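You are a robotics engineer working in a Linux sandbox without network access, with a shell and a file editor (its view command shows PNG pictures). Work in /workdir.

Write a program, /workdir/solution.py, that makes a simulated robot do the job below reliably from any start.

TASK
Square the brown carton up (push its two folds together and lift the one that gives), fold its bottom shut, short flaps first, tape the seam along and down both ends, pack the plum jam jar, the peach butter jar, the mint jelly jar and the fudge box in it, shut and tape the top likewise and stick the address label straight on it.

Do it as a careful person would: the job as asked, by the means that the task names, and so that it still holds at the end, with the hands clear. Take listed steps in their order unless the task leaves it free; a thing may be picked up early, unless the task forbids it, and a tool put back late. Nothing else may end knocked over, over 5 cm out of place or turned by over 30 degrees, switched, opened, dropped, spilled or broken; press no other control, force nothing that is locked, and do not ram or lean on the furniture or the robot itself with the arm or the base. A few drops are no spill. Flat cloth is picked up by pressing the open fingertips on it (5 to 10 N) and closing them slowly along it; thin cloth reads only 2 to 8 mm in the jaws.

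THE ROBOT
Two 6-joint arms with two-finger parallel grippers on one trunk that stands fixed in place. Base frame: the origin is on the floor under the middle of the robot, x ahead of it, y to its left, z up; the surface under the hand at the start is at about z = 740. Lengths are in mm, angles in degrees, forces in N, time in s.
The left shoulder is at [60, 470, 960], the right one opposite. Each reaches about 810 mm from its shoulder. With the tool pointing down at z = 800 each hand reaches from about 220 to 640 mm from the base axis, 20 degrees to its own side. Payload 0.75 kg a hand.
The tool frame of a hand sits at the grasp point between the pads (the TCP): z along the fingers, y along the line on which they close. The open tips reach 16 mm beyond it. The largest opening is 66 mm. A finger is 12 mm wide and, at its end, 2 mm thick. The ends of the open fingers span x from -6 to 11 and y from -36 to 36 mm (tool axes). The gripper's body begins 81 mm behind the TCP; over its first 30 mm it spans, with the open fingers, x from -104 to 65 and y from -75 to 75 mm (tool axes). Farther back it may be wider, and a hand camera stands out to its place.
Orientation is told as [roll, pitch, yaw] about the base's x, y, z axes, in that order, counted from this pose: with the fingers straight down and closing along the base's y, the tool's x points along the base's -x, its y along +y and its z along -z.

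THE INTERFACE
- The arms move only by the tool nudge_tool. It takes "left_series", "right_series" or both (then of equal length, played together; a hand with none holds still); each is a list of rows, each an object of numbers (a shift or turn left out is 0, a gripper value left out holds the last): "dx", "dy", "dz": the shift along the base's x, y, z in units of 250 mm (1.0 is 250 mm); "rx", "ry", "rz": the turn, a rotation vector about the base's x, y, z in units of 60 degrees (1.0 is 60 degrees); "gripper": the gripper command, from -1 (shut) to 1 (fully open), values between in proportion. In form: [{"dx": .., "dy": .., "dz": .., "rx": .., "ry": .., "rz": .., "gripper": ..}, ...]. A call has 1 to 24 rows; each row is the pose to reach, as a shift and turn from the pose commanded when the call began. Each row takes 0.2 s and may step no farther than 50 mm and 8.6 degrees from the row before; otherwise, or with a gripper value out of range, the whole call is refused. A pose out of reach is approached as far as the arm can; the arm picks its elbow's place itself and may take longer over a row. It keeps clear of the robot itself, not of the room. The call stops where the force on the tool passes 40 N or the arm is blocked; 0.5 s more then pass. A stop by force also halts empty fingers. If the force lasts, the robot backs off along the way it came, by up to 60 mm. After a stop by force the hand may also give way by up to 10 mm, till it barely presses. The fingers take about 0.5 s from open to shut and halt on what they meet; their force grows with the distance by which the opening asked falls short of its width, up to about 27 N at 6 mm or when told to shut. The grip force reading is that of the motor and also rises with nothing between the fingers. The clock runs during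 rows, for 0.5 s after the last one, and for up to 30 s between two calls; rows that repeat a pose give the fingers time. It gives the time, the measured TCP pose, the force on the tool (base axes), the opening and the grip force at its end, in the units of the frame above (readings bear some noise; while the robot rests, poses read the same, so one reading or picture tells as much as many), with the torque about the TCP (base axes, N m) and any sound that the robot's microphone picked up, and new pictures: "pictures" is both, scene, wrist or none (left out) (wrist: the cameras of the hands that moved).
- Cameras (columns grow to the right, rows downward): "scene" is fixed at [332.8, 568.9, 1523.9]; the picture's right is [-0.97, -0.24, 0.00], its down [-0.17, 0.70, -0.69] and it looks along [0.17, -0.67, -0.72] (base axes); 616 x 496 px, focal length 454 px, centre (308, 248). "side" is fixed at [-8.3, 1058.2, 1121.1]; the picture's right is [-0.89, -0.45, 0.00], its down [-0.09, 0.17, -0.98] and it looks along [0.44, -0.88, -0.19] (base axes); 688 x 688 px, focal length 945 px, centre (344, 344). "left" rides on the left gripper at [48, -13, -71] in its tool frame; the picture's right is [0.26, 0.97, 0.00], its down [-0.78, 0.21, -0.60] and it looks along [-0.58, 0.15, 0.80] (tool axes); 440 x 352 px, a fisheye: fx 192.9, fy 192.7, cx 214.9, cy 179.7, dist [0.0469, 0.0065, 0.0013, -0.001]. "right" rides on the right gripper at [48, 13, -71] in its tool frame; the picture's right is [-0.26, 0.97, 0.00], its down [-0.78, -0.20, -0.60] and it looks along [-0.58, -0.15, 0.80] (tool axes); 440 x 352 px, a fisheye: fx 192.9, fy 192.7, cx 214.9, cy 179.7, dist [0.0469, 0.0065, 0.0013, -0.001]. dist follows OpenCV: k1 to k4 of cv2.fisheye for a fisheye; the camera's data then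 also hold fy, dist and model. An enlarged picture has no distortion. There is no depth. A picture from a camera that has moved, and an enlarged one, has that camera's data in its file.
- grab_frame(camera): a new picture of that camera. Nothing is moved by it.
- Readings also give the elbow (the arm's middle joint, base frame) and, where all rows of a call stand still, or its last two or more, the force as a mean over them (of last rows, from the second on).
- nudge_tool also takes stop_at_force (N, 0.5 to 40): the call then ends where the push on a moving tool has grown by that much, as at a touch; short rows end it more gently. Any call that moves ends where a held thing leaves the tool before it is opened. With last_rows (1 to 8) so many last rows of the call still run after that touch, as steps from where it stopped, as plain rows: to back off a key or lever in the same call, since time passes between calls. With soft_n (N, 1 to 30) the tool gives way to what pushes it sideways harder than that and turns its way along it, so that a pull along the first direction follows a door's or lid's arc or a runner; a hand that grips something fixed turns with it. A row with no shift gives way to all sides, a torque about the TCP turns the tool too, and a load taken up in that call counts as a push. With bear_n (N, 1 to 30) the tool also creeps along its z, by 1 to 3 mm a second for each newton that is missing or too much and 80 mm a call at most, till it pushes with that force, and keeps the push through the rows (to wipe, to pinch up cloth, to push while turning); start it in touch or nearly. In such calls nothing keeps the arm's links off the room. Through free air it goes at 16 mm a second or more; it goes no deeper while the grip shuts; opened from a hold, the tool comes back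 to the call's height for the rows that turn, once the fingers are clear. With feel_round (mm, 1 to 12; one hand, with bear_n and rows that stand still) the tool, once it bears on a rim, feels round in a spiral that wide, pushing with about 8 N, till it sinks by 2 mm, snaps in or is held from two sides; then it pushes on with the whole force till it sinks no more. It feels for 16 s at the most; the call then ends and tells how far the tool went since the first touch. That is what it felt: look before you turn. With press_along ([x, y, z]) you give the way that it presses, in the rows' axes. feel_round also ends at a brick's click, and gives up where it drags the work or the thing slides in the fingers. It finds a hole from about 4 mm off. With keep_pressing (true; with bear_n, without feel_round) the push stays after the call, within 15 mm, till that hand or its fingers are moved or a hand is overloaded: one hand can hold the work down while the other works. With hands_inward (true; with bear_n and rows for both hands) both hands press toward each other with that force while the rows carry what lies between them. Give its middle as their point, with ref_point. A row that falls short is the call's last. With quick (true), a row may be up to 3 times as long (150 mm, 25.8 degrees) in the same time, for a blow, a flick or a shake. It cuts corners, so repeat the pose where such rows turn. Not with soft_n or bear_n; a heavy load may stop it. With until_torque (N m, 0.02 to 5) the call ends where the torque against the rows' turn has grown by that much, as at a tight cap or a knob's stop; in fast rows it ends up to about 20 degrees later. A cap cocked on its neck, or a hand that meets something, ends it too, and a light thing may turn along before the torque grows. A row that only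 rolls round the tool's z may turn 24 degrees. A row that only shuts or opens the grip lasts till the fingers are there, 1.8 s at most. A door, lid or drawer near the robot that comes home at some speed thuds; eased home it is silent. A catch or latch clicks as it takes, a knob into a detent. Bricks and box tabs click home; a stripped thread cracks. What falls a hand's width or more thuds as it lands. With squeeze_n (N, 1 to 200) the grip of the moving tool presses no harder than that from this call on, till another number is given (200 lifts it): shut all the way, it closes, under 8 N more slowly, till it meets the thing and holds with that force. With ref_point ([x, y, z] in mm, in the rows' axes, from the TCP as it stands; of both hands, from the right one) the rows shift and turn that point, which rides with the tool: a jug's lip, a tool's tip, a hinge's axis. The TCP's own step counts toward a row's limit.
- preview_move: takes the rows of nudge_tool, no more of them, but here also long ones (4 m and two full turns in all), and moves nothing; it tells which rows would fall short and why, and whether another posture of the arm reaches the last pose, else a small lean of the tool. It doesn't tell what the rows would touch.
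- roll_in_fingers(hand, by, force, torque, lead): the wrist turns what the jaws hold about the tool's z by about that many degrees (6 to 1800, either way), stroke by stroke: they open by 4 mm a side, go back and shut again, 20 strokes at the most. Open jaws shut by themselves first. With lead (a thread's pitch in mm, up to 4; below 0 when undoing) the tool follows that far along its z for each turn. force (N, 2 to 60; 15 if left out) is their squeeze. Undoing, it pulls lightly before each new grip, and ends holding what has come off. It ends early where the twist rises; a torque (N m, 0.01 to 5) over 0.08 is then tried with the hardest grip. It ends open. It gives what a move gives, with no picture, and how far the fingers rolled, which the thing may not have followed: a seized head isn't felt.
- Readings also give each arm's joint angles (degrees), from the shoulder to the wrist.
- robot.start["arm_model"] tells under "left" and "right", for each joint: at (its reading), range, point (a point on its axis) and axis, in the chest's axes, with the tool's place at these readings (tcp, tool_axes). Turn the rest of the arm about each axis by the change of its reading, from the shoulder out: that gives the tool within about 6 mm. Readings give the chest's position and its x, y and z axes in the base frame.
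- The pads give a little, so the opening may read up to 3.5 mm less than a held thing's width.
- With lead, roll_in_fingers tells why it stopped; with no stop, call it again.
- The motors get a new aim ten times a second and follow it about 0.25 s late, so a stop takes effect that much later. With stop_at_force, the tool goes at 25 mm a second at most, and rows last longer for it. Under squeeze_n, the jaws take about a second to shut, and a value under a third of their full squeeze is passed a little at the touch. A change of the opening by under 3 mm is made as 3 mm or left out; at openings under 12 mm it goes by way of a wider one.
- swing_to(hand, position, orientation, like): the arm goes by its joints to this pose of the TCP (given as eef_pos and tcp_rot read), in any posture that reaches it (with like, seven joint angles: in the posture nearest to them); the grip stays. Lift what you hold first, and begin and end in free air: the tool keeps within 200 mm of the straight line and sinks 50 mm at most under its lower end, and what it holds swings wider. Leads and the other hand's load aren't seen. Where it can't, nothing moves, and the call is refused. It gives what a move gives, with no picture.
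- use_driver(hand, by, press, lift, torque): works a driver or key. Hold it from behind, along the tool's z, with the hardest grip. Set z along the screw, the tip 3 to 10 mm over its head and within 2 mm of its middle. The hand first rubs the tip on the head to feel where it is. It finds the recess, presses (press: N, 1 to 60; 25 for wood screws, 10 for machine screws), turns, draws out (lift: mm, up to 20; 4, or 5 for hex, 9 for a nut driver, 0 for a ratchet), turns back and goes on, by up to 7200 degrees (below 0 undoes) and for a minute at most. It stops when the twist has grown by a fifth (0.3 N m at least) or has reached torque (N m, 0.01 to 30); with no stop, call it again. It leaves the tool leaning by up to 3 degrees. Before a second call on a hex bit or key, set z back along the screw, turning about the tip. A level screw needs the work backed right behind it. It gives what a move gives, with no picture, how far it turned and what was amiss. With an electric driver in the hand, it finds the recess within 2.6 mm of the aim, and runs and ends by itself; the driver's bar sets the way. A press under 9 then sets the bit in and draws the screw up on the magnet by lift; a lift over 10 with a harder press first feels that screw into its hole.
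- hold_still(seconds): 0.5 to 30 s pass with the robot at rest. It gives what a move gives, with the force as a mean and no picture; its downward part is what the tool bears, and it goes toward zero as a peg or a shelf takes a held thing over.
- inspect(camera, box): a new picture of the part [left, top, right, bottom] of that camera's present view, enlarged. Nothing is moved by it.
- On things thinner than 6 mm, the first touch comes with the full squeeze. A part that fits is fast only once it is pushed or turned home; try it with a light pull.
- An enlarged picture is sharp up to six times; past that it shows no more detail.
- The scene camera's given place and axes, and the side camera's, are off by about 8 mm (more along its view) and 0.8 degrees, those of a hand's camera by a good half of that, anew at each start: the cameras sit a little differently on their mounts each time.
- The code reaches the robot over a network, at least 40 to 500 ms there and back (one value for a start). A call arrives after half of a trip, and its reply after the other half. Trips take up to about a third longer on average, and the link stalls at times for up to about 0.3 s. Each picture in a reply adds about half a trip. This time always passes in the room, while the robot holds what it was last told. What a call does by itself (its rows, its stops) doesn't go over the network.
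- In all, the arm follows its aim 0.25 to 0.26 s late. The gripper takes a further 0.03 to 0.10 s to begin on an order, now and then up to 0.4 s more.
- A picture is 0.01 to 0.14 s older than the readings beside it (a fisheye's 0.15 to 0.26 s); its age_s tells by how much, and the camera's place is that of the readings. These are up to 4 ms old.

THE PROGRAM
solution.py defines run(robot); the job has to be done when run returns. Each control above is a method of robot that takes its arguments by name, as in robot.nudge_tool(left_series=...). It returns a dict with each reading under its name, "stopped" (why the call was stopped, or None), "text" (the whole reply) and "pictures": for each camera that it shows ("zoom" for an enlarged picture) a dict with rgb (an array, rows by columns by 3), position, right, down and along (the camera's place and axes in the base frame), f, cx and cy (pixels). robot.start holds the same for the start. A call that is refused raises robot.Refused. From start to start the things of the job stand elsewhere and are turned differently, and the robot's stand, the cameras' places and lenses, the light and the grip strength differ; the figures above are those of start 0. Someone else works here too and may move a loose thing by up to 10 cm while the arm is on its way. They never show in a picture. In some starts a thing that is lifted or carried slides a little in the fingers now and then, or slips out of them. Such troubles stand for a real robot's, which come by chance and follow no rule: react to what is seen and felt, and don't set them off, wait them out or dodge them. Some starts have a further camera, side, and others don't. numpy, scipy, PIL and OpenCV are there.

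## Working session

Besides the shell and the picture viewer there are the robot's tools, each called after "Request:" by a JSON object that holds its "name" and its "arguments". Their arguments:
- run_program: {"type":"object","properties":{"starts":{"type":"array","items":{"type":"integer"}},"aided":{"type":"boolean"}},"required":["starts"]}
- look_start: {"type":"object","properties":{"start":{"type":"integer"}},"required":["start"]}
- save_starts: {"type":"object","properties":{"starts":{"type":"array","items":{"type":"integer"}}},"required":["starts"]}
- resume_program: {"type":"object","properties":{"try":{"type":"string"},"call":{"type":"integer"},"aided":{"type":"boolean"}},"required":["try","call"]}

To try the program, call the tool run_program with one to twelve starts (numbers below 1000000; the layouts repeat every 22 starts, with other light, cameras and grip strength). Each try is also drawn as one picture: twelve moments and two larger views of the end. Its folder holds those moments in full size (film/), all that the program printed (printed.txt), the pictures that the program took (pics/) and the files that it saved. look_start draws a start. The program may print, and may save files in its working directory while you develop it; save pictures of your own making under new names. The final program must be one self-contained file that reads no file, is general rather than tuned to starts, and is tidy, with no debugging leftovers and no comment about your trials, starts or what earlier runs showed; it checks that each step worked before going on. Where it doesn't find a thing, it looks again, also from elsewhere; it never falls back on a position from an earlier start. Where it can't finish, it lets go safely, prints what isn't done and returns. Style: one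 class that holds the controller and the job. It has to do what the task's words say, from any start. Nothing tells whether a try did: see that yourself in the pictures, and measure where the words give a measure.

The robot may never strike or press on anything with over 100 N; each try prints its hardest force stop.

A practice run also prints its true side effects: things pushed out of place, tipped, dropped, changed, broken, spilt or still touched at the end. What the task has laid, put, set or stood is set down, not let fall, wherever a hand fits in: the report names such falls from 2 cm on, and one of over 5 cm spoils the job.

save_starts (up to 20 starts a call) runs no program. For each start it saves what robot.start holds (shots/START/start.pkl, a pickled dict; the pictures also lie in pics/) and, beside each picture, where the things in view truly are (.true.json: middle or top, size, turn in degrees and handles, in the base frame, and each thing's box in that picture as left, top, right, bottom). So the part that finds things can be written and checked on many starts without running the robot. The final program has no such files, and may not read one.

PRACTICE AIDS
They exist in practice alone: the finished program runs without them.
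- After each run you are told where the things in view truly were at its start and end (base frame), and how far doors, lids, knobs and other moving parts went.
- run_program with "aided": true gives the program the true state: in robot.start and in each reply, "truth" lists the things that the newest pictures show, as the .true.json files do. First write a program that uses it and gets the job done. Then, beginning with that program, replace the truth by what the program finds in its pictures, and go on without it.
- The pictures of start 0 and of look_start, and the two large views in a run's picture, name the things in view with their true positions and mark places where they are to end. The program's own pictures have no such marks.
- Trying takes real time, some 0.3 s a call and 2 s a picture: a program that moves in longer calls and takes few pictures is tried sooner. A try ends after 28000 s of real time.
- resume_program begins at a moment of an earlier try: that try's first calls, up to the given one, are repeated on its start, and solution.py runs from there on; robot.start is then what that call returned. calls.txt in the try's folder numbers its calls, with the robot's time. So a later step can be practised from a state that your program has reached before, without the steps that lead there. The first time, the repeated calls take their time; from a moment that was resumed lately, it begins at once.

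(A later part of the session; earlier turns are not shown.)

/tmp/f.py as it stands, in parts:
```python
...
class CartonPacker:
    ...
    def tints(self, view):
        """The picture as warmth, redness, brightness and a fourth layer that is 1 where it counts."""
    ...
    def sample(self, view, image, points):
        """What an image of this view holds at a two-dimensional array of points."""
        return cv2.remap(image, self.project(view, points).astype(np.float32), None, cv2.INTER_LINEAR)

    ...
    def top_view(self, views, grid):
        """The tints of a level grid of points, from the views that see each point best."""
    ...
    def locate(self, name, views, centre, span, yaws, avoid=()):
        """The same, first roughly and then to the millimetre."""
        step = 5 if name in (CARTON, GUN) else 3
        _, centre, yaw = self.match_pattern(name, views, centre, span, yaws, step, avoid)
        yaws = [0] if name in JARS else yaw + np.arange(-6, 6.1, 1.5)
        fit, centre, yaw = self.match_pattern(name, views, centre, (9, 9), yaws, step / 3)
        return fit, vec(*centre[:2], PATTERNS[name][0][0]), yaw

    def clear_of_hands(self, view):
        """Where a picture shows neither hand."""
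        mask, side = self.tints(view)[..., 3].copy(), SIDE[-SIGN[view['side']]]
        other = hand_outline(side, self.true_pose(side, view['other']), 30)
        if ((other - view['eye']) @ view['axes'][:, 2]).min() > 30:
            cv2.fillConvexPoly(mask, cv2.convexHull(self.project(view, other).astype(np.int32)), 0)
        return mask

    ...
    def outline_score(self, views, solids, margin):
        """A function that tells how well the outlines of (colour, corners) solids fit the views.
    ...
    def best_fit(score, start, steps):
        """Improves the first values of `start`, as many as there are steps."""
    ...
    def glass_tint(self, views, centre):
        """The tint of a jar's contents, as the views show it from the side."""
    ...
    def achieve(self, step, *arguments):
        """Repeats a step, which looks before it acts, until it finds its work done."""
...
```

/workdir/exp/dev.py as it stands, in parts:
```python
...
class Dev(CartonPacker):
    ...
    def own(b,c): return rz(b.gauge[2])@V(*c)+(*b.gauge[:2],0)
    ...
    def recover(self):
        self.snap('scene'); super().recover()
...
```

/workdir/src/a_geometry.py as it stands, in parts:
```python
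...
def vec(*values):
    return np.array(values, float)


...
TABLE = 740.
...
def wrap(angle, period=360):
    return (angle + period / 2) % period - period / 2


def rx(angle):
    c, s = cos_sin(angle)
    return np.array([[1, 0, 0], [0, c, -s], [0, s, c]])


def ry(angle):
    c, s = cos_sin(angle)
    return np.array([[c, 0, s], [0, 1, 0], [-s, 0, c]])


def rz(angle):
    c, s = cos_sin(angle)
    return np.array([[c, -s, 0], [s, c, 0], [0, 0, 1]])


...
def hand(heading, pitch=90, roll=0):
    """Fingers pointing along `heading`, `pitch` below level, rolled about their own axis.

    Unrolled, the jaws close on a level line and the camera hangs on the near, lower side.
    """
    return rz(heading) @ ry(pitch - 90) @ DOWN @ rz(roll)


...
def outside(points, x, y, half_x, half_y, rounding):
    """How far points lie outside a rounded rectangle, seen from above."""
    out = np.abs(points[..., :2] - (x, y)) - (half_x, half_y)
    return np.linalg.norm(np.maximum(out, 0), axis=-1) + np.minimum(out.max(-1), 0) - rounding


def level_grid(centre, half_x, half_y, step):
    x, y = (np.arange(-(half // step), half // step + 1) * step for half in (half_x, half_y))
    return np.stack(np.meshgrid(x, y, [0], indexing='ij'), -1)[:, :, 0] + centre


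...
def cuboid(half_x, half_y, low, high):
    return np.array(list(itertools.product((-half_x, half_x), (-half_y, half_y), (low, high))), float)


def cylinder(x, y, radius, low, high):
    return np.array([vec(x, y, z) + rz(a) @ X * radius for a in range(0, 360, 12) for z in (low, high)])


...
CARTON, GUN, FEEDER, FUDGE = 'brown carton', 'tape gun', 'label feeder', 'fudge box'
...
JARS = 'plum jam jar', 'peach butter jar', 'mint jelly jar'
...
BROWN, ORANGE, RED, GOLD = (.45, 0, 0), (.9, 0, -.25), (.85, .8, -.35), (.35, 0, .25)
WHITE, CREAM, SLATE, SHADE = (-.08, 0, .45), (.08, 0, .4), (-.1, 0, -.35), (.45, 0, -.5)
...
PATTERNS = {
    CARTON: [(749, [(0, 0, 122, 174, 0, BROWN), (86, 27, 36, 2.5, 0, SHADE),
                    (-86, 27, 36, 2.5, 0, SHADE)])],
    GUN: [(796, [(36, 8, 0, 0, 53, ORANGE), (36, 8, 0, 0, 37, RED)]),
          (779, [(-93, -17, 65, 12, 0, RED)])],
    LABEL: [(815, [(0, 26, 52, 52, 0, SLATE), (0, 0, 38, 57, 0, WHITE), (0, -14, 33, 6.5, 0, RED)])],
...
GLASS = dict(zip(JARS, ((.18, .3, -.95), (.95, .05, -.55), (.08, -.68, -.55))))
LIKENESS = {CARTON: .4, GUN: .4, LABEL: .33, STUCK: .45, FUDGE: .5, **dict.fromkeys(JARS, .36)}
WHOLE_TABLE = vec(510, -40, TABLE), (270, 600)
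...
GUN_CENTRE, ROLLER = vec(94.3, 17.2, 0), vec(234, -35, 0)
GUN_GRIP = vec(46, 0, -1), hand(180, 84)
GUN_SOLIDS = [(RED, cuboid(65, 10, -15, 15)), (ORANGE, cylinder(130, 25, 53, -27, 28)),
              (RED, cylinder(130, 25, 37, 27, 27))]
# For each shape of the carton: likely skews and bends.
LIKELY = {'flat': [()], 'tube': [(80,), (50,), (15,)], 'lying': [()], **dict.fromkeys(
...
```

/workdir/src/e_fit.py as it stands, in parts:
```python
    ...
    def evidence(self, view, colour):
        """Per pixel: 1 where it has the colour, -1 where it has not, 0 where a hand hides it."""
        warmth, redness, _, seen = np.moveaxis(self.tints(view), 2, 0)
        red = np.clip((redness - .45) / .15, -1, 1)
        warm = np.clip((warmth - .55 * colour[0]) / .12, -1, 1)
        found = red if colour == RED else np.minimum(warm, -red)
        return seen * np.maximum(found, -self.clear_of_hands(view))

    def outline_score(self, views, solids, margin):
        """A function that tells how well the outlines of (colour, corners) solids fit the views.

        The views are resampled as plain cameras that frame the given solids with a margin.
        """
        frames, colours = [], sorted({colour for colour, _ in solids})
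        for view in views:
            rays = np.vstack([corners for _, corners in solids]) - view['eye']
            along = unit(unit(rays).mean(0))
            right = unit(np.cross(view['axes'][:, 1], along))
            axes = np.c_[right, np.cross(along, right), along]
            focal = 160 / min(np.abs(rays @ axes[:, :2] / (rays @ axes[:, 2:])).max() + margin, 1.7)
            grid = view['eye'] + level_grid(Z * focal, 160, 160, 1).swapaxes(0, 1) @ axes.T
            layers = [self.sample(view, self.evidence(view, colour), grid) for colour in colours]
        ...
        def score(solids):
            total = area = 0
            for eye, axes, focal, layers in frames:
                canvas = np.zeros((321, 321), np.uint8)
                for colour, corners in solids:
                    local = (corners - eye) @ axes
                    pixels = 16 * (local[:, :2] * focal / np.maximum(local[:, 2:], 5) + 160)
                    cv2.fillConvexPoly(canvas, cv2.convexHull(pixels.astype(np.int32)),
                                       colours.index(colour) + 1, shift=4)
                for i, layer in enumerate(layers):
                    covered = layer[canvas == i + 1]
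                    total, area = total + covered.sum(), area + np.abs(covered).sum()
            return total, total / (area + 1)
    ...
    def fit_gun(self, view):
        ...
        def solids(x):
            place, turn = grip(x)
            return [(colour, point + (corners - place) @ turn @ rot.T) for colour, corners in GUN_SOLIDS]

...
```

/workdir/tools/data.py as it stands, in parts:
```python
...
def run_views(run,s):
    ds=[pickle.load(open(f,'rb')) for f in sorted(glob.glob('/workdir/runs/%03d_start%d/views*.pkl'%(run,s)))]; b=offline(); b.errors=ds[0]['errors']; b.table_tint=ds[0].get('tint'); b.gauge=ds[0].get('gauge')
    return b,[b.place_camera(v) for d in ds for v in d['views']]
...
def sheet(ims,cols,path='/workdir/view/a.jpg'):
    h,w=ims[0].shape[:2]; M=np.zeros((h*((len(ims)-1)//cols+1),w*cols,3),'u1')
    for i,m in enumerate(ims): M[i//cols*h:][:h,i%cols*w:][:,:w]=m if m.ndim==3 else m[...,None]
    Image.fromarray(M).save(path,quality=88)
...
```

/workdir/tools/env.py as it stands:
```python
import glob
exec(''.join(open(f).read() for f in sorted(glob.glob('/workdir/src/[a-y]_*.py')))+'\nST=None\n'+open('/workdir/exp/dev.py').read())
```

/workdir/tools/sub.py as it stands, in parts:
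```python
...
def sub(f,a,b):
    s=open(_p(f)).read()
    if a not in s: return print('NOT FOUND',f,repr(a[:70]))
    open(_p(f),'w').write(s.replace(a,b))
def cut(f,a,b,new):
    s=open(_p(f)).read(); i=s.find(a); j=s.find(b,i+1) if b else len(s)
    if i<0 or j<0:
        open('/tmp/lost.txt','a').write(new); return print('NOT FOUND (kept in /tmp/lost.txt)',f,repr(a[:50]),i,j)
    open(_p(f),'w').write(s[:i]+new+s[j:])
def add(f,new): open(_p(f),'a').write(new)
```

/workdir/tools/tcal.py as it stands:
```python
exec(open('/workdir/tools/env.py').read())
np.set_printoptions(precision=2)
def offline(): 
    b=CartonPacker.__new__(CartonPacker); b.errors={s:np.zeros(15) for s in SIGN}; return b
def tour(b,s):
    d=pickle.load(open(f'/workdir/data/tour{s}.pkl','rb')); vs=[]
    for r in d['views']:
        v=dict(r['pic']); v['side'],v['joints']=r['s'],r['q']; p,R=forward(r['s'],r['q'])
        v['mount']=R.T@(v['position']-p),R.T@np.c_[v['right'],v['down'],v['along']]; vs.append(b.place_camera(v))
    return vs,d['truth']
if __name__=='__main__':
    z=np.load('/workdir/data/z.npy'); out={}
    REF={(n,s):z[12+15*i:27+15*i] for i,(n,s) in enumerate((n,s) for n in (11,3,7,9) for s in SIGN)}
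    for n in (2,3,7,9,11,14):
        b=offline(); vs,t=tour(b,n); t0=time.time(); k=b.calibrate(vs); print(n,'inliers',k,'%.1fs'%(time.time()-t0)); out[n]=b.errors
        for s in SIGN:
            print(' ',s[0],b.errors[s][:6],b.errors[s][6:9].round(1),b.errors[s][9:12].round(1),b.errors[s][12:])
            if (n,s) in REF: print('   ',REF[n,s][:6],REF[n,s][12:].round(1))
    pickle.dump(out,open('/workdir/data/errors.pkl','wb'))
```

```bash
cd /workdir && cat > /tmp/v.py <<'P'
exec(open('/workdir/tools/env.py').read()); exec(open('/workdir/tools/data.py').read())
def ortho(b,v,c,half,n=150):
    g=level_grid(c,half,half,2*half/n)[:n,:n][::-1,::-1]
    return b.sample(v,v['rgb'],np.ascontiguousarray(g))
ims=[]
for s,name in ((112,JARS[1]),(114,JARS[1]),(114,JARS[2]),(118,JARS[1]),(119,JARS[0])):
    b,vs=run_views(90,s); vs=[v for v in vs if v.get('name')==name and 'drop' in v]
    t=[v['truth'][name] for v in vs if name in v['truth']][0]; c=Dev.own(b,t['centre'])
    for v in vs: ims.append(ortho(b,v,c+Z*8,75))
for s in (110,111,114,115,117):
    b,vs=run_views(90,s); vs=[v for v in vs if v.get('name')==GUN and 'drop' in v]
    t=[v['truth']['red tape gun'] for v in vs if 'red tape gun' in v['truth']][0]; c=Dev.own(b,t['centre'])
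    for v in vs: ims.append(ortho(b,v,c+Z*8,190))
sheet([cv2.resize(m,(240,240),interpolation=cv2.INTER_CUBIC) for m in ims],6)
P
python3 /tmp/v.py
```

```text
(no output)
```

View /workdir/view/a.jpg

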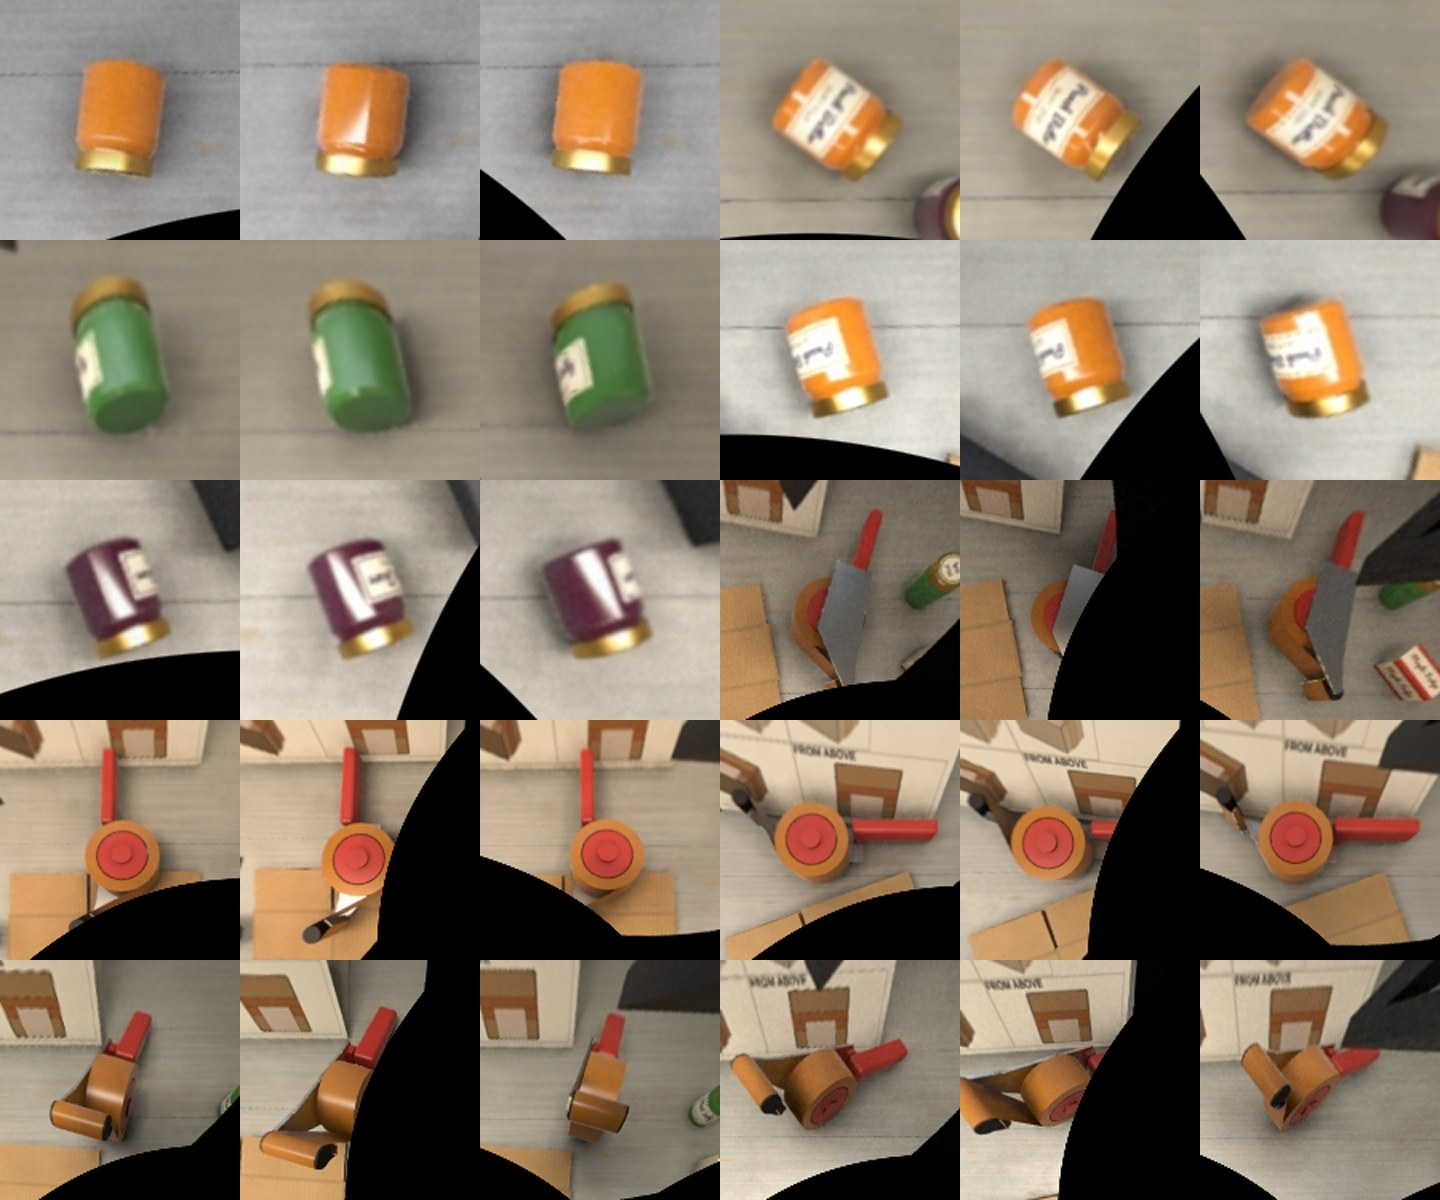

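```bash
cd /workdir
cat > /tmp/v.py <<'P'
exec(open('/workdir/tools/env.py').read()); exec(open('/workdir/tools/data.py').read())
from multiprocessing import Pool
def pats(k,z):
    for j in JARS:
        g=vec(*GLASS[j])+(0,0,.25)
        PATTERNS['lying '+j]=[(z,[(-5,0,23,22,4,g),(-6,0,13,20,0,g+(CREAM-g)*k),(28,0,5,24,0,GOLD)])]
def one(a):
    run,s,name=a; b,vs=run_views(run,s)
    vs=[v for v in vs if v.get('name')==name and 'drop' in v] if run==90 else [v for v in vs if v['by']=='search'][-1:]
    ts=[v['truth'][name] for v in vs if name in v['truth']]
    if not ts: return ''
    t=ts[0]; c=Dev.own(b,t['centre']); others=[vs[0]['things'][o][0] for o in JARS if o!=name]; o='%d %s tilt %2d '%(s,name[:4],t['tilt'])
    for n in (1,3):
        f,p,_=b.locate(name,vs[:n],c+(20,20,0),(130,130),[0],others); o+='| up %.2f %2d '%(f,np.linalg.norm((p-c)[:2]))
        for k in (0,.3):
            pats(k,772); f,p,y=b.locate('lying '+name,vs[:n],c+(20,20,0),(130,130),np.arange(0,360,10),others); o+=' ly %.2f %2d %4d'%(f,np.linalg.norm((p-c)[:2]),wrap(y))
    return o
with Pool(8) as P:
    for o in P.map(one,[(90,s,j) for s in range(110,120) for j in JARS]+[(88,167,JARS[1])]):
        if o: print(o)
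P
nproc; time python3 /tmp/v.py
```

```text
2
110 plum tilt  0 | up 0.62  2  ly 0.50 166 -110 ly 0.46 161 -110| up 0.67  2  ly 0.48 156 -120 ly 0.45 135 -110
110 peac tilt  0 | up 0.59  1  ly 0.44 144  135 ly 0.40 146 -133| up 0.63  1  ly 0.45 124  110 ly 0.41 125  101
110 mint tilt  0 | up 0.67  1  ly 0.31 131 -115 ly 0.31 131 -114| up 0.74  1  ly 0.27 60   67 ly 0.30 105  128
111 plum tilt  0 | up 0.62  1  ly 0.55 88   91 ly 0.44 88   91| up 0.67  0  ly 0.48 85   96 ly 0.41 115  178
111 mint tilt  0 | up 0.66  1  ly 0.29 22   -4 ly 0.29 46 -151| up 0.71  0  ly 0.29 49 -150 ly 0.29 49 -150
112 plum tilt  0 | up 0.65  1  ly 0.57 148   74 ly 0.50 150   73| up 0.69  1  ly 0.54 148   74 ly 0.46 151   67
112 peac tilt 90 | up 0.24 65  ly 0.76  2  171 ly 0.70  2  171| up 0.26 65  ly 0.76  2  171 ly 0.72  1  171
113 plum tilt  0 | up 0.62  1  ly 0.56 157   84 ly 0.49 159   84| up 0.68  1  ly 0.55 156   85 ly 0.46 159   84
113 peac tilt  0 | up 0.57  0  ly 0.34 20 -176 ly 0.28 12 -101| up 0.62  2  ly 0.32 16 -164 ly 0.30  2 -138
113 mint tilt  0 | up 0.65  0  ly 0.26 144    6 ly 0.25 144    8| up 0.71  1  ly 0.32 147    3 ly 0.25 142    8
114 plum tilt  0 | up 0.67  0  ly 0.41 126    4 ly 0.40 158   58| up 0.71  1  ly 0.56 155  145 ly 0.56 155  145
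114 peac tilt 90 | up 0.52 13  ly 0.46 27   53 ly 0.47 28   53| up 0.50 13  ly 0.50 23   57 ly 0.45 26   54
114 mint tilt 90 | up 0.33 23  ly 0.52 20   80 ly 0.43 18   84| up 0.28 23  ly 0.51 19   85 ly 0.43 23 -178
115 plum tilt  0 | up 0.62  1  ly 0.31 137   -1 ly 0.32 140   -1| up 0.68  0  ly 0.33 139   -1 ly 0.32 130   -1
115 peac tilt  0 | up 0.54  2  ly 0.50 92   87 ly 0.48 97   -3| up 0.59  0  ly 0.46 102   -4 ly 0.44 103   -1
115 mint tilt  0 | up 0.62  0  ly 0.28 19   34 ly 0.27 92  163| up 0.69  1  ly 0.28 19   48 ly 0.28 88  163
116 plum tilt  0 | up 0.64  1  ly 0.53 125    1 ly 0.50 107   -1| up 0.66  1  ly 0.50 107    1 ly 0.48 110    1
116 peac tilt  0 | up 0.65  1  ly 0.47 149  -24 ly 0.40 136   -1| up 0.69  0  ly 0.50 115    3 ly 0.50 115    3
116 mint tilt  0 | up 0.65  1  ly 0.34 19   45 ly 0.28 163   88| up 0.70  1  ly 0.33 15   38 ly 0.28 159   96
117 plum tilt  0 | up 0.65  2  ly 0.50 102   14 ly 0.47 136 -178| up 0.70  1  ly 0.51 101   -4 ly 0.44 101   -4
117 peac tilt  0 | up 0.54  7  ly 0.43 88    6 ly 0.43 87    6| up 0.53  6  ly 0.44 167   -1 ly 0.37 88    6
117 mint tilt  0 | up 0.66  1  ly 0.27 81   33 ly 0.25 80   36| up 0.72  0  ly 0.29 125  -50 ly 0.28 125  -51
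118 plum tilt  0 | up 0.65  2  ly 0.43 28   58 ly 0.38 38   68| up 0.69  2  ly 0.45 32   78 ly 0.39 34   74
118 peac tilt 90 | up 0.36  9  ly 0.39  9  -67 ly 0.45 13   15| up 0.47 13  ly 0.44 14 -160 ly 0.45  9  -67
118 mint tilt  0 | up 0.64  2  ly 0.23 21   37 ly 0.19 28   20| up 0.71  2  ly 0.24 33   64 ly 0.18 36   65
119 plum tilt 90 | up 0.32 145  ly 0.55 89  100 ly 0.49 132  -70| up 0.32 145  ly 0.55 116  117 ly 0.46 94  170
119 peac tilt  0 | up 0.54  5  ly 0.55 143   84 ly 0.50 143   81| up 0.57  4  ly 0.53 142   84 ly 0.48 143   77
119 mint tilt  0 | up 0.64  0  ly 0.28 17   21 ly 0.22 26    8| up 0.69  1  ly 0.27 16   27 ly 0.19  5   13
167 peac tilt 90 | up 0.53 19  ly 0.46 18   17 ly 0.45 12   14| up 0.53 19  ly 0.46 18   17 ly 0.45 12   14
real	0m52.550s
user	1m32.115s
sys	0m1.087s
```

```bash
cd /workdir && cat > /tmp/v.py <<'P'
exec(open('/workdir/tools/env.py').read()); exec(open('/workdir/tools/data.py').read())
np.set_printoptions(precision=2)
for s,name,yaw in ((112,JARS[1],171),(114,JARS[1],-125),(114,JARS[2],10),(118,JARS[1],-165),(119,JARS[0],-160)):
    b,vs=run_views(90,s); vs=[v for v in vs if v.get('name')==name and 'drop' in v]
    t=[v['truth'][name] for v in vs if name in v['truth']][0]; c=Dev.own(b,t['centre']); o=[]
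    for u,w in ((-26,18),(-5,0),(29,18),(55,20)):
        g=np.array([[c+rz(yaw)@vec(u+du,v,math.sqrt(25**2-v*v)) for v in np.linspace(-w,w,9)] for du in (-2,0,2)])
        T=np.vstack([b.sample(v,b.tints(v),g).reshape(-1,4) for v in vs]); o.append(np.median(T[T[:,3]>.99,:3],0))
    print(s,name[:5],*o)
for j in JARS:
  for s in (110,113,115,116,117,119):
    b,vs=run_views(90,s); vv=[v for v in vs if v.get('name')==j and 'drop' in v]; t=[v['truth'][j] for v in vv if j in v['truth']]
    if not t or t[0]['tilt']: continue
    c=Dev.own(b,t[0]['centre']); g=np.array([[c+rz(a)@X*r+Z*33 for a in range(0,360,20)] for r in (20,22)])
    T=np.vstack([b.sample(v,b.tints(v),g).reshape(-1,4) for v in vv]); print(j[:4],b.glass_tint([v for v in vs if v['step']=='survey'],[v for v in vs if v['step']=='drop'][0]['things'][j][0]),np.median(T[T[:,3]>.99,:3],0),end='; ')
  print()
P
python3 /tmp/v.py
```

```text
112 peach [ 1.32 -0.13 -0.26] [ 1.41 -0.21 -0.22] [ 0.52 -0.19  0.15] [-0.01  0.    0.11]
114 peach [ 0.87  0.03 -0.12] [-0.05  0.03  0.13] [ 0.67 -0.19 -0.11] [-0.02  0.   -0.09]
114 mint  [ 0.02 -0.74 -0.31] [-0.17 -0.44 -0.01] [ 0.67 -0.22 -0.14] [ 0.01 -0.02  0.07]
118 peach [ 1.23 -0.12 -0.3 ] [ 0.07 -0.03  0.28] [ 0.47 -0.12 -0.22] [-0.02  0.    0.17]
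119 plum  [ 0.16  0.55 -0.64] [-0.12  0.02  0.38] [ 0.52 -0.13 -0.23] [-0.02  0.    0.08]
plum [ 0.19  0.24 -0.74] [ 0.33 -0.06  0.02]; plum [ 0.17  0.31 -0.87] [ 0.28 -0.11  0.04]; plum [ 0.19  0.24 -0.97] [ 0.26 -0.06  0.07]; plum [ 0.16  0.17 -0.62] [ 0.21 -0.03  0.34]; plum [ 0.16  0.36 -1.12] [ 0.28 -0.06  0.07]; 
peac [ 1.15  0.02 -0.63] [ 0.49 -0.11  0.03]; peac [ 1.02  0.02 -0.48] [ 0.33 -0.13  0.1 ]; peac [ 0.7   0.07 -0.51] [ 0.29 -0.1   0.31]; peac [ 1.05  0.08 -0.6 ] [ 0.43 -0.09  0.13]; peac [ 0.85  0.06 -0.28] [ 0.24 -0.08  0.46]; peac [ 0.95  0.11 -0.65] [ 0.31 -0.07  0.23]; 
mint [ 0.08 -0.71 -0.71] [ 0.37 -0.17  0.26]; mint [ 0.1  -0.45 -0.49] [ 0.33 -0.16  0.14]; mint [ 0.12 -0.45 -0.59] [ 0.36 -0.16  0.12]; mint [ 0.07 -0.65 -0.79] [ 0.38 -0.15  0.17]; mint [ 0.07 -0.78 -0.64] [ 0.41 -0.15  0.06]; mint [ 0.13 -0.45 -0.49] [ 0.3  -0.15  0.1 ]; 
```

```bash
cd /workdir && cat tools/sub.py; cat > /tmp/ed.py <<'P'
exec(open('/workdir/tools/sub.py').read())
sub('a_geometry',"""LIKENESS = {CARTON""","""# What tells a colour: sums of warmth, redness and brightness with these weights exceed a bound.
SIGNS = {RED: [(0, 1, 0, .45)], ORANGE: [(1, 0, 0, .5), (0, -1, 0, -.45)],
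         BROWN: [(1, 0, 0, .25), (0, -1, 0, -.45)], GOLD: [(1, 0, 0, .17), (-1, 0, 0, -.78), (0, -1, 0, -.15)],
         **dict(zip(GLASS.values(), ([(0, 1.3, -.25, .3)], [(1, 0, 0, .7)], [(-.3, -1, 0, .22)])))}
LIKENESS = {CARTON""")
sub('a_geometry',"""GUN_SOLIDS = [(RED, cuboid(65, 10, -15, 15)), (ORANGE, cylinder(130, 25, 53, -27, 28)),
              (RED, cylinder(130, 25, 37, 27, 27))]
""","""# The coloured parts of the things that can fall over; a part without a colour only hides others.
SOLIDS = {GUN: [(RED, cuboid(65, 10, -15, 15)), (ORANGE, cylinder(130, 25, 53, -27, 28)),
                (RED, cylinder(130, 25, 37, 27, 27))],
          **{jar: [(GLASS[jar], cylinder(0, 0, 26, -33, 21)), (GOLD, cylinder(0, 0, 25, 22, 33)),
                   (None, cylinder(0, 0, 17, 33, 33))] for jar in JARS}}
GUN_PLATE = None, np.array([(u, v, -28) for u, v in ((60, -25), (60, 25), (150, 30), (240, -25), (235, -48))])
# How these things can rest: their turn, and the height of their roll's or body's middle.
RESTS = {GUN: {None: (np.eye(3), 29), 'flipped': (rx(180), 28), 'standing': (ry(-20.5) @ rx(-90), 53)},
         **dict.fromkeys(JARS, {None: (np.eye(3), 33), 'lying': (ry(90), 26)})}
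""")
cut('e_fit',"        warmth, redness, _, seen = np.moveaxis(self.tints(view), 2, 0)","    def outline_score","""        tints = self.tints(view)
        return tints[..., 3] * np.maximum(self.has_colour(tints, colour), -self.clear_of_hands(view))

    @staticmethod
    def has_colour(tints, colour):
        signs = np.array(SIGNS[colour], np.float32)
        return np.clip((tints[..., :3] @ signs[:, :3].T - signs[:, 3]).min(-1) / .13, -1, 1)

""")
sub('e_fit',"sorted({colour for colour, _ in solids})","sorted({colour for colour, _ in solids if colour})")
sub('e_fit',"""                for colour, corners in solids:
                    local""","""                for colour, corners in sorted(solids, key=lambda solid: -math.dist(solid[1].mean(0), eye)):
                    local""")
sub('e_fit',"colours.index(colour) + 1, shift=4)","colours.index(colour) + 1 if colour else 0, shift=4)")
sub('e_fit',"in GUN_SOLIDS]","in SOLIDS[GUN]]")
add('e_fit','''
    def fit_fallen(self, name, views, centre, span):
        """How purely its colours fill a thing's outline, how it rests, its middle and its yaw."""
        parts = SOLIDS[name] + [GUN_PLATE] * (name == GUN)
        colour, bulk = parts[name == GUN]
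        grid = level_grid(vec(*centre[:2], TABLE + 40), *np.add(span, 40), 4)
        blob = cv2.blur(self.has_colour(self.top_view(views, grid), colour), (13, 13))
        for other, (place, _) in self.things.items():
            if other != name:
                blob -= 2 * (outside(grid, *place[:2], 0, 0, 110 if other == CARTON else 32) < 0)
        spot = grid[np.unravel_index(blob.argmax(), blob.shape)]

        def solids(x, rest):
            turn, height = RESTS[name][rest]
            return [(colour, (corners - bulk.mean(0)) @ (rz(x[2]) @ turn).T + (*x[:2], TABLE + height))
                    for colour, corners in parts]

        score = self.outline_score(views, [part for yaw in range(0, 360, 90)
                                           for part in solids((*spot[:2], yaw), None)], .15)
        fits = []
        for rest in RESTS[name]:
            def fit(x):
                return score(solids(x, rest))[0]

            tried = [vec(spot[0] + x, spot[1] + y, yaw)
                     for x, y, yaw in itertools.product((-16, 0, 16), (-16, 0, 16), range(0, 360, 20))]
            for start in sorted(tried, key=fit)[-3:]:
                x = self.best_fit(fit, start, vec(10, 10, 12))
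                fits.append((*score(solids(x, rest)), rest, x))
        self.fits = fits
        _, purity, rest, x = max(fits, key=lambda fit: fit[0])
        return purity, rest, vec(*x[:2], TABLE + RESTS[name][rest][1]), wrap(x[2])
''')
P
python3 /tmp/ed.py; cat > /tmp/v.py <<'P'
exec(open('/workdir/tools/env.py').read()); exec(open('/workdir/tools/data.py').read())
from multiprocessing import Pool
def one(a):
    run,s,name=a; b,vs=run_views(run,s); tn=TN.get(name,name)
    vs=[v for v in vs if v.get('name')==name and 'drop' in v] if run==90 else [v for v in vs if v['by']=='search'][-1:]
    ts=[v['truth'][tn] for v in vs if tn in v['truth']]
    if not ts: return ''
    t=ts[0]; c=Dev.own(b,t['centre']); b.things=vs[0]['things']; o='%d %s tilt %2d '%(s,name[:4],t['tilt'])
    for n in (1,3):
        t0=time.time(); f,r,p,y=b.fit_fallen(name,vs[:n],c+(20,20,0),(130,130))
        if name==GUN: p=p+rz(y)@RESTS[GUN][r][0]@(GUN_CENTRE-(130,25,0)); y-=t['yaw']+b.gauge[2]
        o+='| %.2f %s e%2d y%4d '%(f,r,np.linalg.norm((p-c)[:2]),wrap(y))+str([int(max(x[0] for x in b.fits if x[2]==r)) for r in RESTS[name]])
    return o+' %.0fs'%(time.time()-t0)
with Pool(2) as P:
    for o in P.map(one,[(90,s,j) for j in JARS+(GUN,) for s in range(110,120)]+[(88,167,JARS[1])]):
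        if o: print(o)
P
time python3 /tmp/v.py
```

```text
def _p(f): return '/workdir/'+(f if '/' in f else 'src/'+f)
def sub(f,a,b):
    s=open(_p(f)).read()
    if a not in s: return print('NOT FOUND',f,repr(a[:70]))
    open(_p(f),'w').write(s.replace(a,b))
def cut(f,a,b,new):
    s=open(_p(f)).read(); i=s.find(a); j=s.find(b,i+1) if b else len(s)
    if i<0 or j<0:
        open('/tmp/lost.txt','a').write(new); return print('NOT FOUND (kept in /tmp/lost.txt)',f,repr(a[:50]),i,j)
    open(_p(f),'w').write(s[:i]+new+s[j:])
def add(f,new): open(_p(f),'a').write(new)Traceback (most recent call last):
  File "/tmp/ed.py", line 2, in <module>
    sub('a_geometry',"""LIKENESS = {CARTON""","""# What tells a colour: sums of warmth, redness and brightness with these weights exceed a bound.
    ~~~^^^^^^^^^^^^^^^^^^^^^^^^^^^^^^^^^^^^^^^^^^^^^^^^^^^^^^^^^^^^^^^^^^^^^^^^^^^^^^^^^^^^^^^^^^^^^^^^^^^^^^^^^^^^^^^^^^^^^^^^^^^^^^^^^^^^^^^^^^
    SIGNS = {RED: [(0, 1, 0, .45)], ORANGE: [(1, 0, 0, .5), (0, -1, 0, -.45)],
    ^^^^^^^^^^^^^^^^^^^^^^^^^^^^^^^^^^^^^^^^^^^^^^^^^^^^^^^^^^^^^^^^^^^^^^^^^^
             BROWN: [(1, 0, 0, .25), (0, -1, 0, -.45)], GOLD: [(1, 0, 0, .17), (-1, 0, 0, -.78), (0, -1, 0, -.15)],
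             ^^^^^^^^^^^^^^^^^^^^^^^^^^^^^^^^^^^^^^^^^^^^^^^^^^^^^^^^^^^^^^^^^^^^^^^^^^^^^^^^^^^^^^^^^^^^^^^^^^^^^^
             **dict(zip(GLASS.values(), ([(0, 1.3, -.25, .3)], [(1, 0, 0, .7)], [(-.3, -1, 0, .22)])))}
             ^^^^^^^^^^^^^^^^^^^^^^^^^^^^^^^^^^^^^^^^^^^^^^^^^^^^^^^^^^^^^^^^^^^^^^^^^^^^^^^^^^^^^^^^^^
    LIKENESS = {CARTON""")
    ^^^^^^^^^^^^^^^^^^^^^^
  File "<string>", line 3, in sub
FileNotFoundError: [Errno 2] No such file or directory: '/workdir/src/a_geometry'
multiprocessing.pool.RemoteTraceback: 
"""
Traceback (most recent call last):
  File "/tmp/v.py", line 10, in one
    t0=time.time(); f,r,p,y=b.fit_fallen(name,vs[:n],c+(20,20,0),(130,130))
                            ^^^^^^^^^^^^
AttributeError: 'CartonPacker' object has no attribute 'fit_fallen'
"""

The above exception was the direct cause of the following exception:

Traceback (most recent call last):
  File "/tmp/v.py", line 15, in <module>
    for o in P.map(one,[(90,s,j) for j in JARS+(GUN,) for s in range(110,120)]+[(88,167,JARS[1])]):
             ~~~~~^^^^^^^^^^^^^^^^^^^^^^^^^^^^^^^^^^^^^^^^^^^^^^^^^^^^^^^^^^^^^^^^^^^^^^^^^^^^^^^^
AttributeError: 'CartonPacker' object has no attribute 'fit_fallen'

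real	0m1.075s
user	0m0.745s
sys	0m0.236s
```

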